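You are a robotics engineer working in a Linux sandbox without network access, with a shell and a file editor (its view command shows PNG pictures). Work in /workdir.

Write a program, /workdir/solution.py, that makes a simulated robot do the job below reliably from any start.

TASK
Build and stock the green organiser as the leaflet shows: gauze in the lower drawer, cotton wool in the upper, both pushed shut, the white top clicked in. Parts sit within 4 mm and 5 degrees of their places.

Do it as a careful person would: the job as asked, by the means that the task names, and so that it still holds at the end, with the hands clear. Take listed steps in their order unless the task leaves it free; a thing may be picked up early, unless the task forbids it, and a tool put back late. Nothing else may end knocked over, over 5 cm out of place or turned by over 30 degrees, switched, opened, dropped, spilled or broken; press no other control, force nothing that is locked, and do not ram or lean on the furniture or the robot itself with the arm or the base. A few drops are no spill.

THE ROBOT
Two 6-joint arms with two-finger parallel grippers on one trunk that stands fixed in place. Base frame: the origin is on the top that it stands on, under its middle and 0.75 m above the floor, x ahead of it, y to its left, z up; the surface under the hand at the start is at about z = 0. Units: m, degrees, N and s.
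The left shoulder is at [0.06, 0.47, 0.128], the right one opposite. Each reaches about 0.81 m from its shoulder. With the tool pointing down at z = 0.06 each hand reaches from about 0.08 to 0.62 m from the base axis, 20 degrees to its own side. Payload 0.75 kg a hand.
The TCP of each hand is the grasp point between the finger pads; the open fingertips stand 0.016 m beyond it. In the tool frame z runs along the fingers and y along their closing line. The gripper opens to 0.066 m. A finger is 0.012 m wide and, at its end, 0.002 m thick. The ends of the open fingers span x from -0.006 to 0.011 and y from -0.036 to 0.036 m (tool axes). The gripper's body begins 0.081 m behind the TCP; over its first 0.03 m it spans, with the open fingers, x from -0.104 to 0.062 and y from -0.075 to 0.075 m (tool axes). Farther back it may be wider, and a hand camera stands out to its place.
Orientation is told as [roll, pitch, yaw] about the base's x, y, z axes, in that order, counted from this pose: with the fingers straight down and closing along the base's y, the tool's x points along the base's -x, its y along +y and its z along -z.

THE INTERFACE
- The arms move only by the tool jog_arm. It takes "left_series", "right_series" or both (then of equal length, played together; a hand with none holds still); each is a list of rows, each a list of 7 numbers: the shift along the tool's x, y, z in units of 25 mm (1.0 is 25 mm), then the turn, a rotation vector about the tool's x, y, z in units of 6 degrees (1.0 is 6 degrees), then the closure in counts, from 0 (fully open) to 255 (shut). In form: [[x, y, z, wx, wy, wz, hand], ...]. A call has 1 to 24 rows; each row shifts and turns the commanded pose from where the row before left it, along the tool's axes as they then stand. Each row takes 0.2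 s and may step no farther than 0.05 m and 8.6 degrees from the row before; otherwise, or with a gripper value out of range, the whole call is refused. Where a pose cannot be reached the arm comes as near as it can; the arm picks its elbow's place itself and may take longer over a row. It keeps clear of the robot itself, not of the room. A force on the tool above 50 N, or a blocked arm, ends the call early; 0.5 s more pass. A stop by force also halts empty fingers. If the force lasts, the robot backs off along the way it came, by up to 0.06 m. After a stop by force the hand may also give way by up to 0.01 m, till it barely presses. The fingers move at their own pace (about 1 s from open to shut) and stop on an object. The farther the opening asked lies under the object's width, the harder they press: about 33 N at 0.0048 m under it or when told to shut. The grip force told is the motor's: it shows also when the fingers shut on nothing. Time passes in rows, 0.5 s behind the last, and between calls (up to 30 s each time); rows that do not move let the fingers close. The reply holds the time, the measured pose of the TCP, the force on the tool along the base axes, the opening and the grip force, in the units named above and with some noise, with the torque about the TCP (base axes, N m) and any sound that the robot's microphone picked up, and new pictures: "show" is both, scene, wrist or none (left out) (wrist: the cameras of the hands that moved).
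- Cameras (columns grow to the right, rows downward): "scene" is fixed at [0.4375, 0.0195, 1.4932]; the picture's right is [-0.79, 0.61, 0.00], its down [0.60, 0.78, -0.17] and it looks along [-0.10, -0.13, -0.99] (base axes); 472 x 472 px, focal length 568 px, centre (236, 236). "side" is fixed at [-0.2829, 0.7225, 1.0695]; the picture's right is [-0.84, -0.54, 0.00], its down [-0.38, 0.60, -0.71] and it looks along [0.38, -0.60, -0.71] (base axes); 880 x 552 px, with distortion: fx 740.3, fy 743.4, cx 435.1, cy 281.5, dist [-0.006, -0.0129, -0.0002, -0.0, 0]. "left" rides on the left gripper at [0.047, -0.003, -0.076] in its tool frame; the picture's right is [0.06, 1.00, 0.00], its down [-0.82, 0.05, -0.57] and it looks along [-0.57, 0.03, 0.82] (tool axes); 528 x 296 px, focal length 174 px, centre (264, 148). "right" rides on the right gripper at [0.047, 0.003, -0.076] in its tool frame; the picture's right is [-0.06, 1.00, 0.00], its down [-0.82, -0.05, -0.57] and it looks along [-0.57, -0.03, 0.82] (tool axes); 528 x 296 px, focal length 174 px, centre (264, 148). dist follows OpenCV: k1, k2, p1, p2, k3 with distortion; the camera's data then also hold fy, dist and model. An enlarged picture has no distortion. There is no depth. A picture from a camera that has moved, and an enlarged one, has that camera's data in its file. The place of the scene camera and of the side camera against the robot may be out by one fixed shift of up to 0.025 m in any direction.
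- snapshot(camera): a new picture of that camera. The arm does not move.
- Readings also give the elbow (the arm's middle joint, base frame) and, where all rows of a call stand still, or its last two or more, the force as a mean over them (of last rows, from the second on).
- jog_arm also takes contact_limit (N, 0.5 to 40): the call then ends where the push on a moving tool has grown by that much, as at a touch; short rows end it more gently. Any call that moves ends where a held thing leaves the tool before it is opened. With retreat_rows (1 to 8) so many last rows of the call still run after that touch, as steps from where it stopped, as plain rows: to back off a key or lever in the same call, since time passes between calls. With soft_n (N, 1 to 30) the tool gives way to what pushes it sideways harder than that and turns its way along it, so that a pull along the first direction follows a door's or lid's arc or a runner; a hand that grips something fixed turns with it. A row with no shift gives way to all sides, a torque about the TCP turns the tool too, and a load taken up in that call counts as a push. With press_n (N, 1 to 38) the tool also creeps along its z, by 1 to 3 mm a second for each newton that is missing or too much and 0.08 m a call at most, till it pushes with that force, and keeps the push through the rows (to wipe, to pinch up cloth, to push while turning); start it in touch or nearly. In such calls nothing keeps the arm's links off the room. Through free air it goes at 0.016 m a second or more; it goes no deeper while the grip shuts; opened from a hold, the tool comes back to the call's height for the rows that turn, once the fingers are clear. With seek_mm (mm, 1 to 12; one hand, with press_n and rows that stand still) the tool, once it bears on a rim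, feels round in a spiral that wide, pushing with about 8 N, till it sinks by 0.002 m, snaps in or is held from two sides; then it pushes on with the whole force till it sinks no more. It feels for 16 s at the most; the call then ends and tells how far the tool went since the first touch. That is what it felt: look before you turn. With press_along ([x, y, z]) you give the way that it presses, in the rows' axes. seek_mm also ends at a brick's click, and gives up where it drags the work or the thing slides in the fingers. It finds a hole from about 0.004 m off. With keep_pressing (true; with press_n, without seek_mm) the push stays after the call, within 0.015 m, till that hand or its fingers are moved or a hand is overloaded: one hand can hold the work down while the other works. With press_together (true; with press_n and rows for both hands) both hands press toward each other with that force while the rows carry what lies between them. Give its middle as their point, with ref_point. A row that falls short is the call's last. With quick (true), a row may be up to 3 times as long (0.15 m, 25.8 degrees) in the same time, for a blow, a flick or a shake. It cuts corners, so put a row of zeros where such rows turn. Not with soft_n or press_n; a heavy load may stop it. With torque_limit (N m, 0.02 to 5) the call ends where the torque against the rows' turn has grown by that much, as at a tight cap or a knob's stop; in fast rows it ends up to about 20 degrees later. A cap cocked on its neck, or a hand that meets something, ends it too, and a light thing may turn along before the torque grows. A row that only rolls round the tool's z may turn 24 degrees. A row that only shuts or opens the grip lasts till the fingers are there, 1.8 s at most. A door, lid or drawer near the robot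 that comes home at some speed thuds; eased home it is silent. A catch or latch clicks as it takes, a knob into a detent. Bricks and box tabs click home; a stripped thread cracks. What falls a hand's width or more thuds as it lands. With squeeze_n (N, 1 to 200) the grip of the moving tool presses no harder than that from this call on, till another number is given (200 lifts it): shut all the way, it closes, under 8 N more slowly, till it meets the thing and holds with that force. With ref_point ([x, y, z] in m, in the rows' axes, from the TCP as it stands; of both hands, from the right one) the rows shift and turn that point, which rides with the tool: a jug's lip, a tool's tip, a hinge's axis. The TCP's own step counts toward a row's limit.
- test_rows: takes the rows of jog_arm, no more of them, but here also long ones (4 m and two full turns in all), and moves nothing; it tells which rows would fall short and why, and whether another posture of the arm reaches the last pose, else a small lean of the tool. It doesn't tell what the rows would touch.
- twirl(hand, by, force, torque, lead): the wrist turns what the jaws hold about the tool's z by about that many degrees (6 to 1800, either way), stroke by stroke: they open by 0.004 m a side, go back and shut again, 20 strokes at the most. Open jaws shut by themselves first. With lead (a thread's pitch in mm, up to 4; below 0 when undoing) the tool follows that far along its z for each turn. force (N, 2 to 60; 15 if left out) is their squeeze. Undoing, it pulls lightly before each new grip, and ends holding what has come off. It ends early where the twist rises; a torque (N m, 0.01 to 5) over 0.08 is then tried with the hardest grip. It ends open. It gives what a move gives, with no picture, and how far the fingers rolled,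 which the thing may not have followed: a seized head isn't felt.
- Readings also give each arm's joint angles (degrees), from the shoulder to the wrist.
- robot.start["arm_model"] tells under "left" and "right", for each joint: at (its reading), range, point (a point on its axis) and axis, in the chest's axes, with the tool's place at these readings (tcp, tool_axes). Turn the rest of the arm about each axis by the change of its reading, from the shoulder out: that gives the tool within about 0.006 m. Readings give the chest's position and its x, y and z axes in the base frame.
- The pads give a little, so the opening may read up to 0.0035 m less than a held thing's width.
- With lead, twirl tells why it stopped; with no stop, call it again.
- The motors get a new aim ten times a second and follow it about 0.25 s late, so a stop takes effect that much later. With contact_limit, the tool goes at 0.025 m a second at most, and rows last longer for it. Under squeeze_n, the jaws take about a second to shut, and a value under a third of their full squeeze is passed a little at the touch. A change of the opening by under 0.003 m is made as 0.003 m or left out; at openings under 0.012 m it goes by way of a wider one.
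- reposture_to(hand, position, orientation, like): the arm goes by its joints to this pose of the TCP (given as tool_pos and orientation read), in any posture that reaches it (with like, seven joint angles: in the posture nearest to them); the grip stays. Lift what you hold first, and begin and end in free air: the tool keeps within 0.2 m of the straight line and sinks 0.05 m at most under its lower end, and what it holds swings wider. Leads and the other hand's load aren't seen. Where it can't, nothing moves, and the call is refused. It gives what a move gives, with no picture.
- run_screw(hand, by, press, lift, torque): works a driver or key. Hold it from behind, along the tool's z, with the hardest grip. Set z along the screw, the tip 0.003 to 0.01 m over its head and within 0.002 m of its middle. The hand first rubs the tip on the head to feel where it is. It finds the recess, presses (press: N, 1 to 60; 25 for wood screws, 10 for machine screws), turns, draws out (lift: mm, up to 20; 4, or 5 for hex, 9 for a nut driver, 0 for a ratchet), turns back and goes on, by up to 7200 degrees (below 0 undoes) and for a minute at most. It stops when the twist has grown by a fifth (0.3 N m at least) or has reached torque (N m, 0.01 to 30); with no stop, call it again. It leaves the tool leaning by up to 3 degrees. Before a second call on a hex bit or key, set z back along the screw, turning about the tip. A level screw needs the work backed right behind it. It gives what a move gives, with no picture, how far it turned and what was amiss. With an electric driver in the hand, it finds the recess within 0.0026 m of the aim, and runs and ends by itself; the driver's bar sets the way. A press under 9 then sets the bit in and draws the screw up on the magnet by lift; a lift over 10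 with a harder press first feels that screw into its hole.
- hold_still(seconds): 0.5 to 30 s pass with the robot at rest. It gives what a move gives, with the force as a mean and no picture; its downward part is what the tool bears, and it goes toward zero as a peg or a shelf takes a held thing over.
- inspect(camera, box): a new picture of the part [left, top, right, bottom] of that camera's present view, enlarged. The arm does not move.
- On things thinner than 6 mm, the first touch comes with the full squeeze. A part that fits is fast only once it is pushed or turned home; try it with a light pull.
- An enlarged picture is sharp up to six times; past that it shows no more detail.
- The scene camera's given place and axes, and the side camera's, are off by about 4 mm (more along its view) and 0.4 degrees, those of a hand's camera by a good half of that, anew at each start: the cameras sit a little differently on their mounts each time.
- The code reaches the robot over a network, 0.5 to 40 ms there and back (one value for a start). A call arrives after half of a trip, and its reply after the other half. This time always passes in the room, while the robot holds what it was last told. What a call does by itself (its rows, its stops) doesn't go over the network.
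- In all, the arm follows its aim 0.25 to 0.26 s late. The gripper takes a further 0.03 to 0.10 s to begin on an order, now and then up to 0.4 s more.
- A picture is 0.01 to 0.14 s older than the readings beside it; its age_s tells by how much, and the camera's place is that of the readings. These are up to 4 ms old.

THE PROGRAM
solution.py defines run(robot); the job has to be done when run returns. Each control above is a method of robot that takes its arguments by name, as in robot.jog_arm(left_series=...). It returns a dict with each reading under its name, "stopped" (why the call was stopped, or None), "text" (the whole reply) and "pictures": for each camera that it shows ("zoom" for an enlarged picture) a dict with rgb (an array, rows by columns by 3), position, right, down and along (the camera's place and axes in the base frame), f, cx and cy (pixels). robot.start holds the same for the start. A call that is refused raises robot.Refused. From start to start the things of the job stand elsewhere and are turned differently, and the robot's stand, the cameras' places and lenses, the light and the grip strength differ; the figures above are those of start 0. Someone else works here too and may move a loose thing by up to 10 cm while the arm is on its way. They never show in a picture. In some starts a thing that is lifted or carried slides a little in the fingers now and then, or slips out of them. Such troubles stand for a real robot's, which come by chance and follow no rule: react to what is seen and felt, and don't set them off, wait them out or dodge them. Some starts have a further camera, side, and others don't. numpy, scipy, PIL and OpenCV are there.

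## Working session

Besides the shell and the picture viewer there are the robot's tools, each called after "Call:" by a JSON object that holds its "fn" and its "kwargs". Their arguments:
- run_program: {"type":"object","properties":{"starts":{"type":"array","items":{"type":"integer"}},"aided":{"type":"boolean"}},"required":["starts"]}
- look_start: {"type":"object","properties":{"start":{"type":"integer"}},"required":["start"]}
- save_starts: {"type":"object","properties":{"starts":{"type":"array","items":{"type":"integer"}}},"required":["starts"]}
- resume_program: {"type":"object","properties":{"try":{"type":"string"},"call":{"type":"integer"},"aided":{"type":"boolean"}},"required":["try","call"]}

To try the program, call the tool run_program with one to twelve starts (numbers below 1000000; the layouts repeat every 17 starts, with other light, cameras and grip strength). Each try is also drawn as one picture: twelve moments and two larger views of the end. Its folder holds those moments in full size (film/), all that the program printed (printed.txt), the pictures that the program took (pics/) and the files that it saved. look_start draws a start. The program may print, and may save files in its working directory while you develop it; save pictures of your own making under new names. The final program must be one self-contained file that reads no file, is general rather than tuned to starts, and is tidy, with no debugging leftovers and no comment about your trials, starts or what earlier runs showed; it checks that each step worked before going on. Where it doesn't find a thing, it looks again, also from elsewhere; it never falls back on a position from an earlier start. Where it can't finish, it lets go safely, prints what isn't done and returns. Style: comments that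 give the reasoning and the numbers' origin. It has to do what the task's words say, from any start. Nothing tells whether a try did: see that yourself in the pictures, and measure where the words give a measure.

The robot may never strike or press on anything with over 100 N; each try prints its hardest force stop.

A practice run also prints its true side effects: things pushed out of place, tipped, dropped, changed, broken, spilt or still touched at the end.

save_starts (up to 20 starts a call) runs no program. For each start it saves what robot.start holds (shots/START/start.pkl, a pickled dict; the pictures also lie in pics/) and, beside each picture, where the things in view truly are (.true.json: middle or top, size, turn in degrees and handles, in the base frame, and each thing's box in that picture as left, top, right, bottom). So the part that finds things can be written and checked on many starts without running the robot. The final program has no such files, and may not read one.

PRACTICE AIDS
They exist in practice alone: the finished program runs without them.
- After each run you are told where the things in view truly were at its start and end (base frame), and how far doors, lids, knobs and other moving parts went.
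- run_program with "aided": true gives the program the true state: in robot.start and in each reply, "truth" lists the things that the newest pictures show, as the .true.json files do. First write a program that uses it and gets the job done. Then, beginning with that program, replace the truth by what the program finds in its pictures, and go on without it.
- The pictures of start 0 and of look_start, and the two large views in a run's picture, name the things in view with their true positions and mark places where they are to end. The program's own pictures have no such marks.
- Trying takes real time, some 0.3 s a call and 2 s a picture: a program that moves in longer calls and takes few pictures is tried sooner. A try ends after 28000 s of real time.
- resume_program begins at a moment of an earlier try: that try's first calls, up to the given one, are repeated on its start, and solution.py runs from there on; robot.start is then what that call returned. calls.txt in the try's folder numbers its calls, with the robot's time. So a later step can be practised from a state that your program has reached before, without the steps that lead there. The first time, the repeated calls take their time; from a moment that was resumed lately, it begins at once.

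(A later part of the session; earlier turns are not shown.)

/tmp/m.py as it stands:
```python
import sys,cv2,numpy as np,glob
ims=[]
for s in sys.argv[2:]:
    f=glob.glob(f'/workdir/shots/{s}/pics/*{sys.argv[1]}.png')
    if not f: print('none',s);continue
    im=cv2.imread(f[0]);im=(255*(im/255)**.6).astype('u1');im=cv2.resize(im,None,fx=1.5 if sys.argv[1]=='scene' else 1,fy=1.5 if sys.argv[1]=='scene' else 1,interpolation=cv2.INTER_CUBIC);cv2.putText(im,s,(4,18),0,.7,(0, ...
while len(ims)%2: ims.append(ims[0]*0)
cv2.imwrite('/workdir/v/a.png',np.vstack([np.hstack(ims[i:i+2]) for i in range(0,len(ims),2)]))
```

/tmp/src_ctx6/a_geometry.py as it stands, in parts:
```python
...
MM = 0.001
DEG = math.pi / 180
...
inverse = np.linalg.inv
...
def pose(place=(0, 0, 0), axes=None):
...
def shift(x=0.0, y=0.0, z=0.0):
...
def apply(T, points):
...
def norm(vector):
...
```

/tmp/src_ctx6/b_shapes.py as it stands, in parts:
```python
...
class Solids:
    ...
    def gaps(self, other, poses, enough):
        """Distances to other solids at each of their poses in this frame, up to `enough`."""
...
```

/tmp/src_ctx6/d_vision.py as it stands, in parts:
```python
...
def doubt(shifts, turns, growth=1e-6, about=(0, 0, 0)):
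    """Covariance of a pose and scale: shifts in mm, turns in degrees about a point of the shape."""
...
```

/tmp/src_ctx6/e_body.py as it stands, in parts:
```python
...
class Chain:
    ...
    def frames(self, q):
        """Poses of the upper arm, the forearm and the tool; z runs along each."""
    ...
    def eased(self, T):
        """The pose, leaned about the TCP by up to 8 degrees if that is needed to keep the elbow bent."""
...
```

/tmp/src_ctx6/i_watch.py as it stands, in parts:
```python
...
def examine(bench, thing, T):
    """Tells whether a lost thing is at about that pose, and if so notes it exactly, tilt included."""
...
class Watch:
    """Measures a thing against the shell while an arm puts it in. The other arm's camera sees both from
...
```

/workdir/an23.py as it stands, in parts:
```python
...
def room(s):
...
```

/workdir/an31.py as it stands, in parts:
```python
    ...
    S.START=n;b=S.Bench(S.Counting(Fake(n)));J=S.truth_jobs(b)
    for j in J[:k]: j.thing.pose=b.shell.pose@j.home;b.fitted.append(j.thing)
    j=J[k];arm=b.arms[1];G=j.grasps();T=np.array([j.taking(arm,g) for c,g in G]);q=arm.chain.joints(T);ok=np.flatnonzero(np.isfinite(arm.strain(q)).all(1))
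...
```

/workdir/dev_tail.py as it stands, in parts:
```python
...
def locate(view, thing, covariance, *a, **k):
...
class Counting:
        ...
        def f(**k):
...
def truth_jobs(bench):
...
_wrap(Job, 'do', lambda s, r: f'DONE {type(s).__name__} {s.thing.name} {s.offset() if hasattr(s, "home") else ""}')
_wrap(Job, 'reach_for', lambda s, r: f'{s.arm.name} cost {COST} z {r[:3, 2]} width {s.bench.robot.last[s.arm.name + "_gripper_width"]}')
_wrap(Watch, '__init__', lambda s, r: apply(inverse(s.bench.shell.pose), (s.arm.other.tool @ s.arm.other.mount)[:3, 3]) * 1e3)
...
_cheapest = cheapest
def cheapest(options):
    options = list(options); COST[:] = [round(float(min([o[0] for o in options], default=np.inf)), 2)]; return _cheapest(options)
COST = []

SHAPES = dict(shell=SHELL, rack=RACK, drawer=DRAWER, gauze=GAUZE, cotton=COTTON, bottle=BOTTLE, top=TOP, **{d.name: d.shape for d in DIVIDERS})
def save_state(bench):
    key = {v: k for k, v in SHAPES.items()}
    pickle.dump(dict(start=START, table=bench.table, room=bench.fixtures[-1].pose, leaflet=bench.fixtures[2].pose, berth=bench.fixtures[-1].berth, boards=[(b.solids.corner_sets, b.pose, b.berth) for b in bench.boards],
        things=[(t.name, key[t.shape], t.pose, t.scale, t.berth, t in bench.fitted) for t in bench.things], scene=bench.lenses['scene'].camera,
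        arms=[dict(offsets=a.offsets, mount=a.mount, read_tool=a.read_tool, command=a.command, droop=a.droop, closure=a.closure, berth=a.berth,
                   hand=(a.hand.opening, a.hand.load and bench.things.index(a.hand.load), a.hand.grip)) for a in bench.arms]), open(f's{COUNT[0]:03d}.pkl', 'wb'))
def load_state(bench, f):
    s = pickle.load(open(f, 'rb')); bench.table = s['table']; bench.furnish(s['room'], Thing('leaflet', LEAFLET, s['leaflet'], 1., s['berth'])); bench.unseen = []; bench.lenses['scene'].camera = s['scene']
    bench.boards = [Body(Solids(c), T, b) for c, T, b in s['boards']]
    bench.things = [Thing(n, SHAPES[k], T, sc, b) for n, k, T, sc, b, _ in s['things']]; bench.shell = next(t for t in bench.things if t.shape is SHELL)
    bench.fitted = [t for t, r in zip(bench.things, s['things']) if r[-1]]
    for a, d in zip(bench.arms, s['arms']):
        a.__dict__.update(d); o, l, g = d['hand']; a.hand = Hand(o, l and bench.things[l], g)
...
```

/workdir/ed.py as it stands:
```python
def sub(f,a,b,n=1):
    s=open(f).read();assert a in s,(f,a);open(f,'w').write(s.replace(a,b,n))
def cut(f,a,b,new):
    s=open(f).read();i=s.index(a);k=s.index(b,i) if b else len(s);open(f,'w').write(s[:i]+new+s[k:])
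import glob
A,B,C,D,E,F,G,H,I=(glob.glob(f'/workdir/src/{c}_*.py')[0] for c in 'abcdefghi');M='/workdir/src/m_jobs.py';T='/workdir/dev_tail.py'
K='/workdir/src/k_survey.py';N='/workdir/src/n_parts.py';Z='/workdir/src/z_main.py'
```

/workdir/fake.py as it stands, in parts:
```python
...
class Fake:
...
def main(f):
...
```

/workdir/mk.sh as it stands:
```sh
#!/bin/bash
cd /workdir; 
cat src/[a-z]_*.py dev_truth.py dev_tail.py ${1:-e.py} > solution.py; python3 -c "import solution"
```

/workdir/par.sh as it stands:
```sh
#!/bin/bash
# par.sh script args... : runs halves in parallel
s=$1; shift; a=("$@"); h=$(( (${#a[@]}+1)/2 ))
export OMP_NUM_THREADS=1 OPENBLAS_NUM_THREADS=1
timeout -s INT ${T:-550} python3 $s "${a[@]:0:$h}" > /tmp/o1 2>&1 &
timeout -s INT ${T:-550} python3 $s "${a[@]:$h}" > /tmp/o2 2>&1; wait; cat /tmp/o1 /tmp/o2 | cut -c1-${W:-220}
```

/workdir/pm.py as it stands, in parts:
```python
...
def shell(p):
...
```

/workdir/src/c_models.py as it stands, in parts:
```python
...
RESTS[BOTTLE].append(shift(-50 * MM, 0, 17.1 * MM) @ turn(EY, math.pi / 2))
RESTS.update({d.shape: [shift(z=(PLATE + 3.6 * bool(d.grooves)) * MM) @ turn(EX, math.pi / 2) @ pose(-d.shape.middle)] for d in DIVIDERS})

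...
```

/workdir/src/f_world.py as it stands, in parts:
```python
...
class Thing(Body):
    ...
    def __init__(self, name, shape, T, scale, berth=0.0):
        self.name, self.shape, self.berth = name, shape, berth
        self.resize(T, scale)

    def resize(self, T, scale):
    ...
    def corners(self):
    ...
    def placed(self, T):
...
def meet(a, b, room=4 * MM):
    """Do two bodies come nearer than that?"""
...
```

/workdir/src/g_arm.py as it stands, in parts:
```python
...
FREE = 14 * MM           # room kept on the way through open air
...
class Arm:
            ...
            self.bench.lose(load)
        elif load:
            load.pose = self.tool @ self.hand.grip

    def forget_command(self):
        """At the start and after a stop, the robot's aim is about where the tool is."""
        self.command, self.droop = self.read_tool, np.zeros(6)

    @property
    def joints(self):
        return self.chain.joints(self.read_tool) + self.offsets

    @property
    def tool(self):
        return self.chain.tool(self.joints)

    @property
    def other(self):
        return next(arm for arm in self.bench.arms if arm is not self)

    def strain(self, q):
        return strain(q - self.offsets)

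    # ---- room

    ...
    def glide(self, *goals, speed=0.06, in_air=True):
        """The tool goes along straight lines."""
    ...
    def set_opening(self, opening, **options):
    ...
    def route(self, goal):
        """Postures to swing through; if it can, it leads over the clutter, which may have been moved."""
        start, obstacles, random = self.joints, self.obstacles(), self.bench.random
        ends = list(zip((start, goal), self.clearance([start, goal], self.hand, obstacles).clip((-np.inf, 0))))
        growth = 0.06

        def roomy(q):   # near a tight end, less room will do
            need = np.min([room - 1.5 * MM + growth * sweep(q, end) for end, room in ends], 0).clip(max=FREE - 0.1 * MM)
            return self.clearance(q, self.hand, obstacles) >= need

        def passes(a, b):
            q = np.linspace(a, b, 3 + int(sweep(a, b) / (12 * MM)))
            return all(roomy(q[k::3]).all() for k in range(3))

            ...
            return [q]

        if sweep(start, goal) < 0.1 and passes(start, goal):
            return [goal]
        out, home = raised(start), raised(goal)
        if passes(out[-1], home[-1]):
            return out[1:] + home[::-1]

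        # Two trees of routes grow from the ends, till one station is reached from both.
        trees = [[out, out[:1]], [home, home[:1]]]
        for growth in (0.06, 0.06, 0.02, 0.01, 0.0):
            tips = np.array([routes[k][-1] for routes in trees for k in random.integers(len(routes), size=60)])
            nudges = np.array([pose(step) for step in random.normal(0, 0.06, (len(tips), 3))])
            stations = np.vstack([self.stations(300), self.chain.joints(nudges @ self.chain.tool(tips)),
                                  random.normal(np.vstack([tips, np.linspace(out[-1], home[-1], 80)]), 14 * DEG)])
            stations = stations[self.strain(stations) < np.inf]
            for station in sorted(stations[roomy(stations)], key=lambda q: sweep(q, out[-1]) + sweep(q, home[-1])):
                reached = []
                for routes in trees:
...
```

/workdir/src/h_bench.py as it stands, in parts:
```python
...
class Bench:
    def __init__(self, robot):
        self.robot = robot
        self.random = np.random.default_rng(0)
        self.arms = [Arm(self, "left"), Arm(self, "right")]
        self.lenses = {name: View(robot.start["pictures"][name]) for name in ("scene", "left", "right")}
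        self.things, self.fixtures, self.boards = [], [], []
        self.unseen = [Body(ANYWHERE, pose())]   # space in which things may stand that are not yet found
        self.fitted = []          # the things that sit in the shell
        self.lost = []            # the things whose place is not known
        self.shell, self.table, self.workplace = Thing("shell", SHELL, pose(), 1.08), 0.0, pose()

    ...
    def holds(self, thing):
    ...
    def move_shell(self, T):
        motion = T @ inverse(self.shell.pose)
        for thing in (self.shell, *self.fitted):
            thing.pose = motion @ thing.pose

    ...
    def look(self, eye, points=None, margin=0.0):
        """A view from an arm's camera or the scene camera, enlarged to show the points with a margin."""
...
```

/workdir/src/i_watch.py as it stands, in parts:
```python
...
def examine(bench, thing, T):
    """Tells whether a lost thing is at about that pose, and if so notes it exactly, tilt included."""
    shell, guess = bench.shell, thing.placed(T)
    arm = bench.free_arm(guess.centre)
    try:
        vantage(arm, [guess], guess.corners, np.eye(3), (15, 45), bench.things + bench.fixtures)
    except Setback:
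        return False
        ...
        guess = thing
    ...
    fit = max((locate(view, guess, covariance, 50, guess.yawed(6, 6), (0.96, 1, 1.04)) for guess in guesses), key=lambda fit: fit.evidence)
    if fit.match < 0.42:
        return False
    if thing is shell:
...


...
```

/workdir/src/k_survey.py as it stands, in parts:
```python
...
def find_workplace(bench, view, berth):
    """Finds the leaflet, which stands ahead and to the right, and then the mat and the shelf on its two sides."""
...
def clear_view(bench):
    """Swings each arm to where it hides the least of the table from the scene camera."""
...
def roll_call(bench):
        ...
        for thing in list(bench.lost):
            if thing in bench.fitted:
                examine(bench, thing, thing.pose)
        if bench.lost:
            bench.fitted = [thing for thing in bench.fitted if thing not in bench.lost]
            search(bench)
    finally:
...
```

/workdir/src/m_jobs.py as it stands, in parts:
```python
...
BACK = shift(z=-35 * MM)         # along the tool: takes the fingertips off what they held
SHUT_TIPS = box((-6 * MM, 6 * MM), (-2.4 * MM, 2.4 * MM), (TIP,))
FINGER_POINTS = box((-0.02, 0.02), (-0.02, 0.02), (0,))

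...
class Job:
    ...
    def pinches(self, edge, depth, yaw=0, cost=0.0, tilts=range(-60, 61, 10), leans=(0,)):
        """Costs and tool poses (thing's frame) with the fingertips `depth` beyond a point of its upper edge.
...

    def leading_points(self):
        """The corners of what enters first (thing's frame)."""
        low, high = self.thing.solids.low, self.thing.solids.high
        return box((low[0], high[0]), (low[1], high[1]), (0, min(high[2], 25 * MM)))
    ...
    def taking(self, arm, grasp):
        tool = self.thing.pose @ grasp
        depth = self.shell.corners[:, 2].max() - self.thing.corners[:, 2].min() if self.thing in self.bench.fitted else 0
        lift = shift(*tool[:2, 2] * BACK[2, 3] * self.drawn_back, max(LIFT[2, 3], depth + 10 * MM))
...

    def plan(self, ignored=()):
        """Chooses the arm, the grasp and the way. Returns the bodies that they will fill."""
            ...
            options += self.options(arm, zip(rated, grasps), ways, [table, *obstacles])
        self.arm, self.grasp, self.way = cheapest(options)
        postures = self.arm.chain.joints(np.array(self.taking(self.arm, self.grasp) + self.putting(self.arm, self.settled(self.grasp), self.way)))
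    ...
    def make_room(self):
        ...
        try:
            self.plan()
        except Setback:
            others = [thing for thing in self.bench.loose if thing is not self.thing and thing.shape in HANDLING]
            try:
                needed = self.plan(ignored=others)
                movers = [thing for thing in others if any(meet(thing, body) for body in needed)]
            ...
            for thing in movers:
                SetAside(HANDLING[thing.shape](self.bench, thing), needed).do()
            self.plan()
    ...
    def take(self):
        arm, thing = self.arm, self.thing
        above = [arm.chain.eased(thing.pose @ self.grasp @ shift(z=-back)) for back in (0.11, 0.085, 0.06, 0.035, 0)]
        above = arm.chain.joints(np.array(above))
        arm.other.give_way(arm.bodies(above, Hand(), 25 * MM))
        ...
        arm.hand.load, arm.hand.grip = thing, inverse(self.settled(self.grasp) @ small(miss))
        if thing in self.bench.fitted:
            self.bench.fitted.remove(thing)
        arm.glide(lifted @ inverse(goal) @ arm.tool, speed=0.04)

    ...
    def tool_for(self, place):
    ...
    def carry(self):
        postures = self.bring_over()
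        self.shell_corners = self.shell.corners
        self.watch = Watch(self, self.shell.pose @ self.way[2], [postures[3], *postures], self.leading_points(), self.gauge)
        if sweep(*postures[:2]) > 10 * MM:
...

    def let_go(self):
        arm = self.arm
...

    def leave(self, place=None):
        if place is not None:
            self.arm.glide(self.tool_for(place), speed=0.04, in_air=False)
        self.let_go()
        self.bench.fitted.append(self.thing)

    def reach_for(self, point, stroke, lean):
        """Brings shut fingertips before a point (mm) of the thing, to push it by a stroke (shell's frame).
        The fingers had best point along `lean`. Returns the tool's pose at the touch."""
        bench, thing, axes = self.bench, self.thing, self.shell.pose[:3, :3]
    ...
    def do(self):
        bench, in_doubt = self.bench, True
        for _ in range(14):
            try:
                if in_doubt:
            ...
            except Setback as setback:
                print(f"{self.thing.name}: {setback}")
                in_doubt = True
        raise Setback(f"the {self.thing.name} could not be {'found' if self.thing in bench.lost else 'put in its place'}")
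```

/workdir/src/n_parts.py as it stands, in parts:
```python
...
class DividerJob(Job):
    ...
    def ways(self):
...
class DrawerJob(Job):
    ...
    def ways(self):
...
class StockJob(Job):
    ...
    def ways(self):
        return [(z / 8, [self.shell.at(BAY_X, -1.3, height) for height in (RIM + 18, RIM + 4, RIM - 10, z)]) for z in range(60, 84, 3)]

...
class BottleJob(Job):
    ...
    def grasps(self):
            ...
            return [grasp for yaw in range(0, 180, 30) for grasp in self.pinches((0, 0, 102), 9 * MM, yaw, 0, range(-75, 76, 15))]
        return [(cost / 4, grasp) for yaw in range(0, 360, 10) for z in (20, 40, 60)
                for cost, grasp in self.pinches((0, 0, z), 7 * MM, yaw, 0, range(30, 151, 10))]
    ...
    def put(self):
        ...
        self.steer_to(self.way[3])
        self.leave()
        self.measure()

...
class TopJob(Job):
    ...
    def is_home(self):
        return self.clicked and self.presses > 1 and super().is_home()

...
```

```bash
cd /workdir && cat > an33.py <<'EOF'
import sys;sys.path.insert(0,'/workdir')
from fake import *
S.locate=S._locate;S.say=lambda *a:None
_r=S.Arm.route
def route(s,g):
    t=time.time()
    try: r=_r(s,g);o=[(q/S.DEG).round()[:3].tolist() for q in r];return r
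    except S.Setback: o='FAIL';raise
    finally:
        if s.name=='right': print((s.joints/S.DEG).round(),(g/S.DEG).round(),s.chain.tool(g)[:3,3],o,f'{time.time()-t:.0f}s')
S.Arm.route=route
for n in map(int,sys.argv[1:]):
    S.START=n;b=S.Bench(S.Counting(Fake(n)));S.find_workplace(b,b.look(None),.01);print(n)
    try: S.clear_view(b)
    except S.Setback: pass
    a=b.arms[1];ob=b.fixtures[5:]
    for sh in range(-40,61,5):
        q=np.array([[w,sh,0,0,0,0] for w in range(-30,141,5)])*S.DEG;U=a.chain.frames(q)[0]
        c=np.min([o.solids.gaps(S.UPPER_ARM,S.inverse(o.pose)@U,.05) for o in ob],0)*1e3
        print('%4d'%sh,''.join('#' if x<0 else str(int(x/5)) if x<50 else '.' for x in c))
EOF
./par.sh an33.py 16 34; ./par.sh an31.py 2,9 16,10
```

```text
16
[ 25. -13.  78.  -0. 117.  25.] [ 96.   8.  77.   4. 110.  60.] [ 0.01 -0.13  0.25] FAIL 8s
[ 25. -13.  78.  -0. 117.  25.] [ 94.   8.  73.  -5.  83. 116.] [ 0.05 -0.02  0.27] FAIL 10s
 -40 .......9641########################
 -35 ........7531#######################
 -30 ........975420#####################
 -25 .........876532211111112110########
 -20 ..........98776655556664322100#####
 -15 ............99988888765543322211111
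 -10 .........98777666666655544444333344
  -5 67889987655444444555555555555666677
   0 33334543333333333334444555667889...
   5 11111111111111111123344566789......
  10 ################01233556899........
  15 ###############01356789............
  20 ##############13579................
  25 #############247889................
  30 ############2478...................
  35 ###########147.....................
  40 ##########136......................
  45 ####122222468......................
  50 ##0235556678.......................
  55 ##14679899.........................
  60 ##047..............................
34
[ 36.  -8.  75.  -0. 115.  36.] [ 96.   8.  77.   4. 110.  60.] [ 0.01 -0.13  0.25] FAIL 12s
[ 36.  -8.  75.  -0. 115.  36.] [ 94.   8.  73.  -5.  83. 116.] [ 0.05 -0.02  0.27] FAIL 13s
[ 36.  -8.  75.  -0. 115.  36.] [ 85.  11.  86. -22.  92.   4.] [ 0.16 -0.09  0.19] FAIL 12s
 -40 ...........8531####################
 -35 ...........9864210#################
 -30 .............87654333331###########
 -25 ...............9887764210##########
 -20 ............98877776533110#########
 -15 .........9877666665433221110000####
 -10 77889987666555554433222211111121122
  -5 44444444444443322222212222333333445
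   0 33333332221111111112223344455666777
   5 #000000######001122344566778899....
  10 #############0123457899............
  15 ############013568999..............
  20 ###########0246899.................
  25 ###########1469....................
  30 ##########0369.....................
  35 ##########158......................
  40 #########137.......................
  45 ##1222222358.......................
  50 #1355556668........................
  55 #04789889..........................
  60 ##37...............................
2 bottle 195
  at [-4.  1. 13.] z [ 0.06 -0.87 -0.49] q [ 18.  41.  89. -59.  81. 120.] {5: [-4.0, -7.0, -8.0], 11: [10.0, -4.0, 19.0]}
  at [-4.  1. 33.] z [ 0.06 -0.87 -0.49] q [ 16.  41.  90. -60.  79. 120.] {5: [-10.0, -11.0, -14.0], 9: [11.0, 4.0, 9.0], 11: [10.0, -4.0, 19.0]}
  at [-4.  0. 13.] z [ 0.15 -0.85 -0.5 ] q [ 19.  39.  95. -62.  76. 132.] {5: [-13.0, -16.0, -15.0], 11: [13.0, -4.0, 21.0]}
  at [-4.  1. 53.] z [ 0.06 -0.87 -0.49] q [ 13.  41.  91. -62.  77. 119.] {5: [-16.0, -13.0, -19.0], 9: [5.0, -1.0, 4.0], 11: [10.0, -4.0, 19.0]}
  at [-9. -2. 41.] z [ 0.17  0.03 -0.98] q [  -8.   24.   98.    4.   49. -110.] {5: [-18.0, -21.0, -18.0], 9: [-17.0, -17.0, -17.0]}
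  at [-4.  1. 13.] z [ 0.06 -0.87 -0.49] q [ 18.  41.  89. -59.  81. 120.] {5: [-4.0, -7.0, -8.0], 11: [10.0, -4.0, 19.0]}
  at [-4.  1. 33.] z [ 0.06 -0.87 -0.49] q [ 16.  41.  90. -60.  79. 120.] {5: [-10.0, -11.0, -14.0], 9: [11.0, 4.0, 9.0], 11: [10.0, -4.0, 19.0]}
  at [-4.  1. 53.] z [ 0.06 -0.87 -0.49] q [ 13.  41.  91. -62.  77. 119.] {5: [-16.0, -13.0, -19.0], 9: [5.0, -1.0, 4.0], 11: [10.0, -4.0, 19.0]}
  at [-4.  0. 13.] z [ 0.15 -0.85 -0.5 ] q [ 19.  39.  95. -62.  76. 132.] {5: [-13.0, -16.0, -15.0], 11: [13.0, -4.0, 21.0]}
  at [-9. -2. 41.] z [ 0.17  0.03 -0.98] q [  -8.   24.   98.    4.   49. -110.] {5: [-18.0, -21.0, -18.0], 9: [-17.0, -17.0, -17.0]}
16 top 2589
  at [ 27. -82.  23.] z [-0.54 -0.03 -0.84] q [ -8.  49.  57.  -6. 106. 142.] {10: [5.0, 20.0, 6.0]}
  at [ 27. -83.  22.] z [-0.59  0.06 -0.81] q [-10.  53.  52.  -2. 112. -41.] {'leaflet': [4.0, 3.0, 5.0], 10: [4.0, 15.0, 6.0]}
  at [  3. -83.  22.] z [-0.66  0.   -0.76] q [-10.  51.  56.  -7. 113. -43.] {'leaflet': [3.0, 2.0, 4.0], 7: [6.0, 4.0, 6.0]}
  at [48. 56. 21.] z [ 0.17 -0.82 -0.55] q [ 31.  33. 102. -54.  79. 112.] {5: [13.0, 5.0, 10.0], 11: [21.0, 2.0, 28.0]}
  at [48. 70. 21.] z [ 0.17 -0.82 -0.55] q [ 32.  33. 102. -52.  80. 113.] {11: [21.0, 2.0, 28.0]}
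  at [ 27. -82.  23.] z [-0.54 -0.03 -0.84] q [ -8.  49.  57.  -6. 106. 142.] {10: [5.0, 20.0, 6.0]}
  at [ 28. -83.  22.] z [-0.66  0.   -0.76] q [ -8.  57.  45.  -6. 118. -42.] {'leaflet': [-1.0, 3.0, -1.0]}
  at [ 27. -83.  22.] z [-0.59  0.06 -0.81] q [-10.  53.  52.  -2. 112. -41.] {'leaflet': [4.0, 3.0, 5.0], 10: [4.0, 15.0, 6.0]}
  at [  3. -83.  22.] z [-0.66  0.   -0.76] q [-10.  51.  56.  -7. 113. -43.] {'leaflet': [3.0, 2.0, 4.0], 7: [6.0, 4.0, 6.0]}
  at [ 27. -82.  23.] z [-0.5  -0.12 -0.86] q [ -6.  46.  62. -10. 101. 147.] {'leaflet': [-1.0, 4.0, -1.0], 5: [14.0, 5.0, 15.0], 9: [9.0, 2.0, 9.0]}
```

```bash
cd /workdir && PYTHONPATH=. python3 - <<'EOF'
from ed import *
sub(G,"        growth = 0.06\n","        growth, plenty = 0.06, FREE - 0.1 * MM\n")
sub(G,".clip(max=FREE - 0.1 * MM)\n            return self.clearance",".clip(max=plenty)\n            return self.clearance")
sub(G,"""        # Two trees of routes grow from the ends, till one station is reached from both.
""","""        # Two trees of routes grow from the ends, till one station is reached from both. Each round settles for less room.
""")
sub(G,"        for growth in (0.06, 0.06, 0.02, 0.01, 0.0):","        for growth, plenty in np.linspace((growth, plenty), (0, -0.7 * self.berth), 8):")
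cut(N,"        return [(cost / 4, grasp) for yaw in range(0, 360, 10)","\n    def leading_points(self):\n        return np.outer","""        up = math.atan2(self.thing.pose[2, 1], self.thing.pose[2, 0]) / DEG
        return [(cost / 4, grasp) for aside in (-20, -10, 0, 10, 20) for z in (12, 35, 60)
                for cost, grasp in self.pinches((0, 0, z), 7 * MM, up + aside, abs(z - 45) / 10, range(30, 151, 6), range(-24, 25, 12))]
""")
EOF
./mk.sh; ./par.sh an29.py 16 17 34 43; J=bot ./par.sh plans.py 2;  ./par.sh an31.py 2,9
```

```text
16 [ -4. -11.  -0.] [{}, {}] ok 6s
17 [-10.   0.  -1.] [{}, {5: 4}] ok 18s
34 [-20.   8.  -1.] [{}, {5: 6}] ok 26s
43 [-20.   5.  -1.] [{}, {5: -7}] ok 1s
2 bot>:r11.5 13s
2 bottle 1446
  at [-6.  4.  7.] z [-0.28 -0.67 -0.68] q [ 13.  47.  69. -37.  95. 120.] {}
  at [-5.  3.  6.] z [-0.2  -0.78 -0.59] q [ 16.  47.  74. -45.  93. 131.] {11: [18.0, 6.0, 21.0]}
  at [-5.  4.  6.] z [-0.29 -0.74 -0.61] q [ 14.  50.  67. -41.  98. 121.] {'leaflet': [5.0, 4.0, 7.0]}
  at [-5.  2.  5.] z [-0.12 -0.82 -0.55] q [ 17.  45.  78. -49.  89. 142.] {5: [8.0, 5.0, 6.0], 11: [13.0, 0.0, 18.0]}
  at [-5.  2. 54.] z [-0.13 -0.83 -0.55] q [ 11.  45.  79. -52.  86. 117.] {'leaflet': [12.0, 5.0, 15.0], 5: [3.0, 4.0, 0.0], 9: [9.0, 1.0, 7.0], 11: [19.0, -0.0, 26.0]}
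  at [-6.  4.  7.] z [-0.28 -0.67 -0.68] q [ 13.  47.  69. -37.  95. 120.] {}
  at [-5.  3.  6.] z [-0.2  -0.78 -0.59] q [ 16.  47.  74. -45.  93. 131.] {11: [18.0, 6.0, 21.0]}
  at [-5.  4.  6.] z [-0.29 -0.74 -0.61] q [ 14.  50.  67. -41.  98. 121.] {'leaflet': [5.0, 4.0, 7.0]}
  at [-5.  2.  5.] z [-0.12 -0.82 -0.55] q [ 17.  45.  78. -49.  89. 142.] {5: [8.0, 5.0, 6.0], 11: [13.0, 0.0, 18.0]}
  at [-5.  2. 54.] z [-0.13 -0.83 -0.55] q [ 11.  45.  79. -52.  86. 117.] {'leaflet': [12.0, 5.0, 15.0], 5: [3.0, 4.0, 0.0], 9: [9.0, 1.0, 7.0], 11: [19.0, -0.0, 26.0]}
```

```bash
cd /workdir && PYTHONPATH=. python3 - <<'EOF'
from ed import *
sub(M,'''def cheapest(options):
    """The rest of the option whose first item, its cost, is least."""
    cost, *rest = min(options, key=lambda option: option[0], default=[np.inf])
    if cost == np.inf:''','''def cheapest(options, limit=np.inf):
    """The rest of the option whose first item, its cost, is least."""
    cost, *rest = min(options, key=lambda option: option[0], default=[np.inf])
    if cost >= limit:''')
sub(M,"def plan(self, ignored=()):","def plan(self, limit=np.inf, ignored=()):")
sub(M,"self.arm, self.grasp, self.way = cheapest(options)","self.arm, self.grasp, self.way = cheapest(options, limit)")
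sub(M,"""        try:
            self.plan()
        except Setback:""","""        try:
            self.plan(AWKWARD)
        except Setback:""")
sub(M,"self.plan(ignored=others)","self.plan(AWKWARD, others)")
sub(M,"FINGER_POINTS = box","AWKWARD = 10                     # a plan that costs more strains the arm or the grip\nFINGER_POINTS = box")
sub(N,"[(z / 8, [self.shell","[((z - 60) / 8, [self.shell")
sub(T,"def cheapest(options):\n    options = list(options); COST[:] = [round(float(min([o[0] for o in options], default=np.inf)), 2)]; return _cheapest(options)","def cheapest(options, *a):\n    options = list(options); COST[:] = [round(float(min([o[0] for o in options], default=np.inf)), 2)]; return _cheapest(options, *a)")
sub(M,"""        bench, in_doubt = self.bench, True
        for _ in range(14):
            try:""","""        bench, in_doubt, setbacks = self.bench, True, []
        for _ in range(16):
            try:""")
sub(M,"""                print(f"{self.thing.name}: {setback}")
                in_doubt = True
""","""                print(f"{self.thing.name}: {setback}")
                in_doubt = True
                setbacks.append(str(setback))
                if setbacks.count(str(setback)) > 3:
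                    break
""")
EOF
./mk.sh; cat > fk.py <<'EOF'
"""fk.py layout,job ... : one line per job"""
import sys;sys.path.insert(0,'/workdir')
from fake import *
log=[]
S.say=lambda *a: log.append(' '.join(map(str,a[1:]))[:75]) if a[0] in('plan','reach_for') else None
S.print=lambda *a: log.append(' '.join(map(str,a)))
for a in sys.argv[1:]:
    n,_,j=a.partition(',');n=int(n);os.environ.pop('J',0)
    if j: os.environ['J']=j
    S.START=n;t=time.time();f=Fake(n);log.clear()
    try: main(f);r='ok'
    except Exception as e: r=("FAIL",repr(e)[:100],[(x.name,x.lineno) for x in S.traceback.extract_tb(e.__traceback__)[-4:]])
    print(a,r,'robot',round(f.r['time']),'cpu',round(time.time()-t),[l for l in log if os.environ.get('ALL') or ':' in l or 'SetAside' in l],flush=True)
EOF
W=400 ./par.sh fk.py 0,top 1,top 3,top 5,top 6,top 7,top 1,bottle 15,gauze 8,top 9,top 11,top 13,top 16,top 2,bottle 9,bottle
```

```text
0,top ok robot 80 cpu 16 []
1,top ok robot 101 cpu 29 []
3,top ok robot 98 cpu 17 []
5,top ok robot 76 cpu 13 []
6,top ok robot 92 cpu 27 []
7,top ok robot 120 cpu 34 ['SetAside top right cost [6.79] at [-43.33 -52.59  20.38] z [ 0.07  0.81 -0.']
1,bottle ok robot 32 cpu 3 []
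15,gauze ok robot 56 cpu 10 ['SetAside gauze left cost [8.81] at [ -3.28 -30.85  24.64] z [ 0.2  -0.17 -0']
8,top ok robot 80 cpu 24 []
9,top ok robot 87 cpu 17 []
11,top ok robot 70 cpu 14 []
13,top ok robot 83 cpu 14 []
16,top ok robot 135 cpu 54 ['SetAside top right cost [8.43] at [-28.18  81.82  22.1 ] z [ 0.67 -0.09 -0.']
2,bottle ok robot 98 cpu 60 ['SetAside bottle right cost [11.54] at [-5.29  2.96  5.6 ] z [ 0.59 -0.33  0', 'bottle: no arm can get there', 'SetAside bottle right cost [3.08] at [-8.8  -0.39 63.08] z [ 0.98  0.04 -0.']
9,bottle ok robot 43 cpu 38 []
```

```bash
cd /workdir && for r in 019_start18 019_start21 021_start18 021_start26; do echo $r; grep -h 'fit [0-9]* drawer\|examine drawer' runs/$r/printed.txt | sed 's/  */ /g' | cut -c1-75; done; tail -30 runs/019_start18/calls.txt | head -5
```

```text
019_start18
[ 371s c153] fit 062 drawer*: match 0.00 sup 0 ev 0 d [ 0. 0. 0. 0. 0. -0.]
[ 371s c153] fit 063 drawer*: match 0.00 sup 0 ev 0 d [ 0. 0. 0. 0. 0. -0.]
[ 371s c153] examine drawer False at [20.11 6.4 2.22] err 1.2s
[ 372s c154] fit 064 drawer*: match 0.00 sup 0 ev 0 d [0. 0. 0. 0. 0. 0.] s
[ 372s c154] fit 065 drawer*: match 0.00 sup 0 ev 0 d [0. 0. 0. 0. 0. 0.] s
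[ 372s c154] examine drawer False at [26.59 23.6 2.22] err 0.8s
[ 372s c155] fit 066 drawer*: match 0.00 sup 0 ev 0 d [0. 0. 0. 0. 0. 0.] s
[ 373s c155] fit 067 drawer*: match 0.00 sup 0 ev 0 d [0. 0. 0. 0. 0. 0.] s
[ 373s c155] examine drawer False at [27.61 23.2 2.22] err 0.8s
[ 374s c156] fit 068 drawer*: match 0.00 sup 0 ev 0 d [ 0. 0. 0. 0. 0. -0.]
[ 374s c156] fit 069 drawer*: match 0.00 sup 0 ev 0 d [ 0. 0. 0. 0. 0. -0.]
[ 374s c156] examine drawer False at [20.11 6.4 2.22] err 1.2s
[ 375s c157] fit 070 drawer*: match 0.00 sup 0 ev 0 d [0. 0. 0. 0. 0. 0.] s
[ 375s c157] fit 071 drawer*: match 0.00 sup 0 ev 0 d [0. 0. 0. 0. 0. 0.] s
[ 375s c157] examine drawer False at [26.59 23.6 2.22] err 0.8s
[ 376s c158] fit 072 drawer*: match 0.00 sup 0 ev 0 d [0. 0. 0. 0. 0. 0.] s
[ 376s c158] fit 073 drawer*: match 0.00 sup 0 ev 0 d [0. 0. 0. 0. 0. 0.] s
[ 376s c158] examine drawer False at [27.61 23.2 2.22] err 0.8s
[ 422s c176] fit 086 drawer*: match 0.92 sup 283 ev 190 d [-0.6 -0.87 3.68 
[ 422s c176] fit 087 drawer*: match 0.81 sup 257 ev 162 d [ 0.6 0.99 3.38 0
[ 422s c176] examine drawer True at [26.99 23.4 2.22] err [ 1. -2. -1.] 1.8
[ 443s c188] fit 093 drawer*: match 0.56 sup 7 ev 3 d [-3.56 1.12 1.47 1.97
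[ 443s c188] fit 094 drawer*: match 0.57 sup 9 ev 4 d [ 1.71 0.41 0.53 -1.0
[ 443s c188] examine drawer True at [20.31 6.4 2.22] err [-2. 9. -2.] 1.6s
019_start21
[ 243s c98] fit 042 drawer*: match 0.82 sup 228 ev 144 d [ 2.98 4.82 3.94 0
[ 243s c98] fit 043 drawer*: match 0.81 sup 199 ev 125 d [-2.99 -4.85 3.93 
[ 243s c98] examine drawer True at [31.19 28.2 2.34] err [ 1. -0. -1.] 1.5s
[ 245s c99] fit 044 drawer*: match 0.67 sup 258 ev 142 d [-2.33 -2.84 -4.99
[ 245s c99] fit 045 drawer*: match 0.60 sup 240 ev 120 d [ 2.45 2.27 -4.1 -
[ 245s c99] examine drawer True at [13.79 1.82 2.34] err [ 1. -1. -1.] 1.8s
021_start18
021_start26
830 1592.8 s jog_arm
831 1594.3 s jog_arm
832 1594.4 s inspect
833 1595.4 s jog_arm
834 1596.3 s jog_arm
```

```bash
cd /workdir && PYTHONPATH=. python3 - <<'EOF'
from ed import *
sub(H,"        self.fitted = []          # the things that sit in the shell\n","")
sub(H,'''    @property
    def loose(self):
        return [thing for thing in self.things if thing is not self.shell and thing not in self.fitted]
''','''    @property
    def loose(self):
        return [thing for thing in self.things if not self.in_shell(thing)]

    def in_shell(self, thing):
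        """Is it the shell, or does it sit in the shell and go wherever that goes?"""
        points = apply(inverse(self.shell.pose) @ thing.pose, thing.solids.wire)
        return not self.holds(thing) and (np.abs(points[:, :2]) < self.shell.solids.high[:2] - 10 * MM).all(1).any()
''')
sub(H,"        for thing in (self.shell, *self.fitted):\n","        for thing in list(filter(self.in_shell, self.things + self.lost)):\n")
sub(I,"""    if thing in bench.fitted:
        bench.move_shell(locate(view, shell, doubt(3, 0.6), 30).pose)
        guess = thing
""","""    if bench.in_shell(guess) and shell in bench.things:
        relative = inverse(shell.pose) @ T
        bench.move_shell(locate(view, shell, doubt(3, 0.6), 30).pose)
        guess.pose = shell.pose @ relative
""")
sub(I,"    if fit.match < 0.42:\n        return False","    if fit.match < 0.42 or fit.support < 25:\n        return False")
sub(K,"""            if thing in bench.fitted:
                examine(bench, thing, thing.pose)
        if bench.lost:
            bench.fitted = [thing for thing in bench.fitted if thing not in bench.lost]
""","""            any(examine(bench, thing, T) for T in thing.haunts if norm((thing.placed(T).centre - thing.centre)[:2]) < 0.1)
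        if bench.lost:
""")
sub(F,"""        self.name, self.shape, self.berth = name, shape, berth
""","""        self.name, self.shape, self.berth = name, shape, berth
        self.haunts = []          # poses at which to look first if it gets lost near them
""")
sub(M,"if self.thing in self.bench.fitted else 0","if self.bench.in_shell(self.thing) else 0")
sub(M,"""        if thing in self.bench.fitted:
            self.bench.fitted.remove(thing)
""","")
sub(M,"""        arm, thing = self.arm, self.thing
        above = [""","""        arm, thing = self.arm, self.thing
        thing.haunts = [thing.pose]
        above = [""")
sub(M,"""        self.shell_corners = self.shell.corners
        self.watch = Watch(self, self.shell.pose @ self.way[2]""","""        self.shell_corners, self.thing.haunts = self.shell.corners, [self.shell.pose @ self.home]
        self.watch = Watch(self, self.shell.pose @ self.way[2]""")
cut(M,"    def let_go(self):","    def reach_for",'''    def leave(self, place=None):
        arm = self.arm
        if place is not None:
            arm.glide(self.tool_for(place), speed=0.04, in_air=False)
        arm.hand.load = None
        arm.set_opening(self.release)
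        arm.glide(arm.chain.eased(arm.tool @ BACK), in_air=False)

''')
sub(N,"        self.let_go()\n","        self.leave()\n")
sub(N,"self.clicked and self.presses > 1 and super()","self.clicked and super()")
sub(C,"RESTS.update({d.shape: [shift(","RESTS.update({d.shape: [np.eye(4), shift(")
sub(T,"t.berth, t in bench.fitted)","t.berth, 0)")
sub(T,"    bench.fitted = [t for t, r in zip(bench.things, s['things']) if r[-1]]\n","")
for f in('fake.py','plans.py','an31.py'): sub(f,";b.fitted.append(j.thing)","")
EOF
grep -n 'fitted' src/* dev_tail.py; ./mk.sh; W=400 ./par.sh fk.py 8 4
```

```text
8 ('FAIL', "Setback('the drawer could not be put in its place')", [('<module>', 11), ('main', 35), ('g', 2314), ('do', 1944)]) robot 334 cpu 45 ['SetAside drawer left cost [0.1] at [41.63 -3.69 31.77] z [ 0.    0.17 -0.98', 'drawer: no arm can get there', 'SetAside drawer right cost [0.05] at [-41.63  -5.08  31.65] z [ 0.  0. -1.]', 'drawer: no arm can get there', 'SetAside drawer right cost [0.05
4 ok robot 572 cpu 87 []
```

```bash
cd /workdir && WHY=1 J=dra W=200 ./par.sh plans.py 8 | head -20; python3 /tmp/m.py scene 8 7; cat > /tmp/x.py <<'EOF'
import sys;sys.path.insert(0,'/workdir')
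from fake import *
S.say=lambda *a:None
for n in range(17):
    S.START=n;b=S.Bench(S.Counting(Fake(n)));J=S.truth_jobs(b)
    B=b.boards[1];P=S.apply(S.inverse(b.shell.pose)@B.pose,B.solids.corners[::2])*1e3/b.shell.scale
    print(n,P[np.argsort(-P[:,0])[:2],:2].round().tolist(),'mast',(S.apply(S.inverse(b.shell.pose),[0,0,0])*1e3/b.shell.scale).round()[:2],[ (t.name) for t in b.loose if any(S.meet(t,J[5].thing.placed(b.shell.pose@T)) for T in J[5].ways()[0][1])],any(S.meet(B,J[5].thing.placed(b.shell.pose@T)) for T in J[5].ways()[0][1]))
EOF
python3 /tmp/x.py
```

```text
[   0s c1] unpack [array([0.22, 0.29, 0.02]), array([0.42, 0.34, 0.01])] 0.3s
[   1s c1] rate: left reach per pose [639 616 644] all 576 of 1040 good 167 best 0.05383854875283386
[   1s c1]    z [ 0.  0. -1.] [('fix-1', [14.0, 13.0]), ('fix1', [14.0, 14.0, 14.0])]
[   1s c1] rate: right reach per pose [518 458 522] all 458 of 1040 good 152 best 0.17224341531666382
[   1s c1]    z [-0.04  0.17 -0.98] [('drawer', [14.0, 13.0]), ('fix1', [13.0, 12.0, 14.0])]
[   1s c1] rate: left reach per pose [639 616 644] all 576 of 1040 good 167 best 0.05383854875283386
[   1s c1]    z [ 0.  0. -1.] [('fix-1', [14.0, 13.0]), ('fix1', [14.0, 14.0, 14.0])]
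[   1s c1] rate: right reach per pose [518 458 522] all 458 of 1040 good 152 best 0.17224341531666382
[   1s c1]    z [-0.04  0.17 -0.98] [('drawer', [14.0, 13.0]), ('fix1', [13.0, 12.0, 14.0])]
Traceback (most recent call last):
  File "/workdir/plans.py", line 11, in <module>
    try: f();out.append(f'{nm}{tag}:{j.arm.name[0]}{S.COST[0]:.1f}');break
         ~^^
  File "/workdir/plans.py", line 10, in <lambda>
    for tag,f in (('',lambda:j.plan()),('*',lambda:j.plan([t for t in b.loose if t is not j.thing and t.shape in S.HANDLING])),('>',lambda:(k:=S.SetAside(j,[]),k.plan(),setattr(j,'arm',k.arm)))):
                                                   ~~~~~~^^^^^^^^^^^^^^^^^^^^^^^^^^^^^^^^^^^^^^^^^^^^^^^^^^^^^^^^^^^^^^^^^^^^
  File "/workdir/solution.py", line 2362, in g
    def g(self, *a, **k): save_state(self.bench); return f(self, *a, **k)
                                                         ~^^^^^^^^^^^^^^^
  File "/workdir/solution.py", line 2314, in g
0 [[-145.0, 94.0], [-281.0, -177.0]] mast [-137. -345.] ['drawer', 'bottle'] False
1 [[-152.0, 151.0], [-158.0, -187.0]] mast [ -73. -379.] ['drawer'] False
2 [[-158.0, 139.0], [-210.0, -186.0]] mast [-151. -400.] ['drawer'] False
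3 [[-146.0, -172.0], [-148.0, -8.0]] mast [ -58. -368.] ['drawer'] False
4 [[-145.0, 185.0], [-178.0, -122.0]] mast [ -80. -346.] ['drawer'] False
5 [[-157.0, 175.0], [-179.0, -123.0]] mast [-124. -399.] ['drawer'] False
6 [[-143.0, -214.0], [-146.0, 63.0]] mast [ -39. -361.] ['gauze'] False
7 [[-146.0, -231.0], [-153.0, 73.0]] mast [  -1. -394.] ['gauze'] False
8 [[-102.0, -154.0], [-234.0, 184.0]] mast [ -73. -390.] ['drawer'] True
9 [[-157.0, -191.0], [-250.0, 117.0]] mast [ -43. -389.] ['drawer'] False
10 [[-137.0, -63.0], [-148.0, 156.0]] mast [ -74. -364.] ['drawer'] False
11 [[-132.0, 94.0], [-153.0, -209.0]] mast [ -61. -360.] [] False
12 [[-116.0, -260.0], [-166.0, 17.0]] mast [  -4. -415.] ['bottle'] False
13 [[-152.0, 156.0], [-199.0, -154.0]] mast [-126. -363.] [] False
14 [[-162.0, -153.0], [-165.0, 155.0]] mast [-124. -366.] ['drawer'] False
15 [[-146.0, 131.0], [-147.0, -175.0]] mast [-119. -335.] ['drawer2'] False
16 [[-133.0, 125.0], [-135.0, -171.0]] mast [ -49. -351.] ['drawer'] False
```

View /workdir/v/a.png

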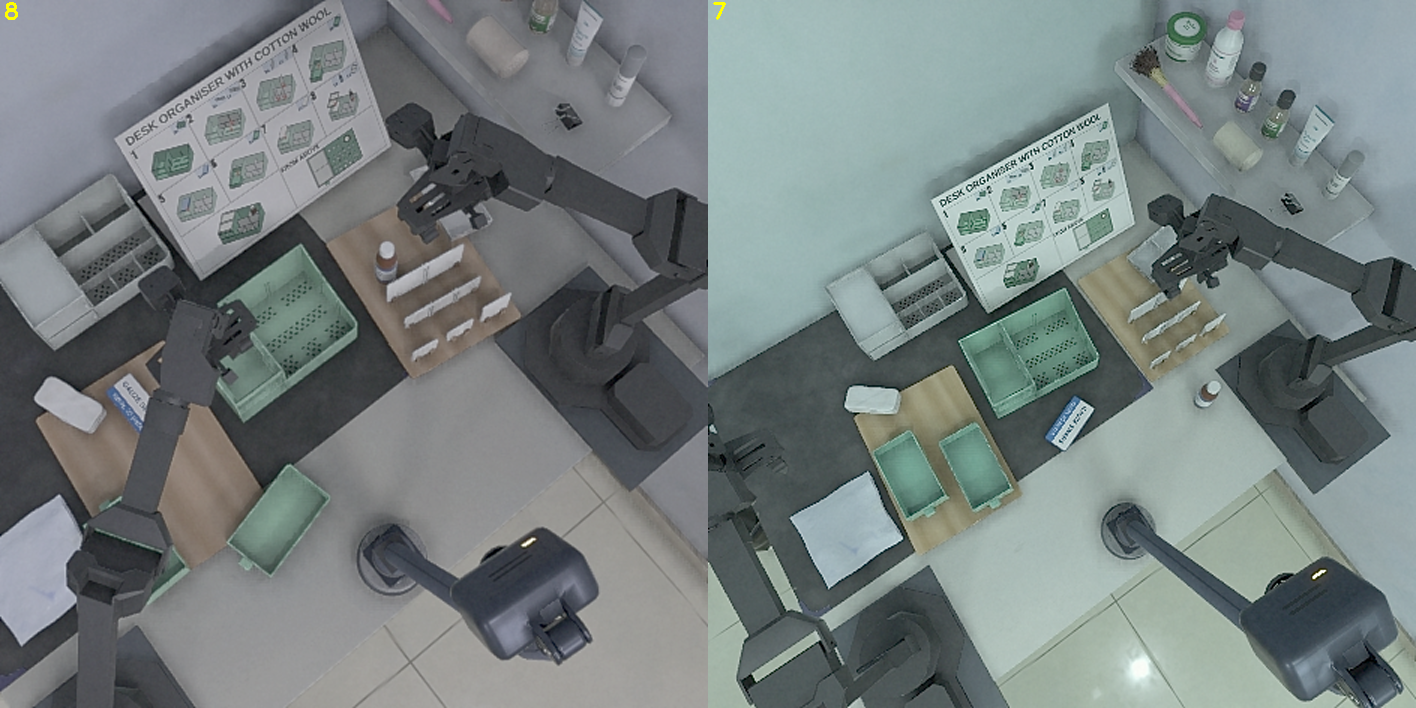

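```bash
cd /workdir && sed -i 's/j.plan(\[t for/j.plan(np.inf,[t for/' plans.py && ./mk.sh
```

```text
(no output)
```

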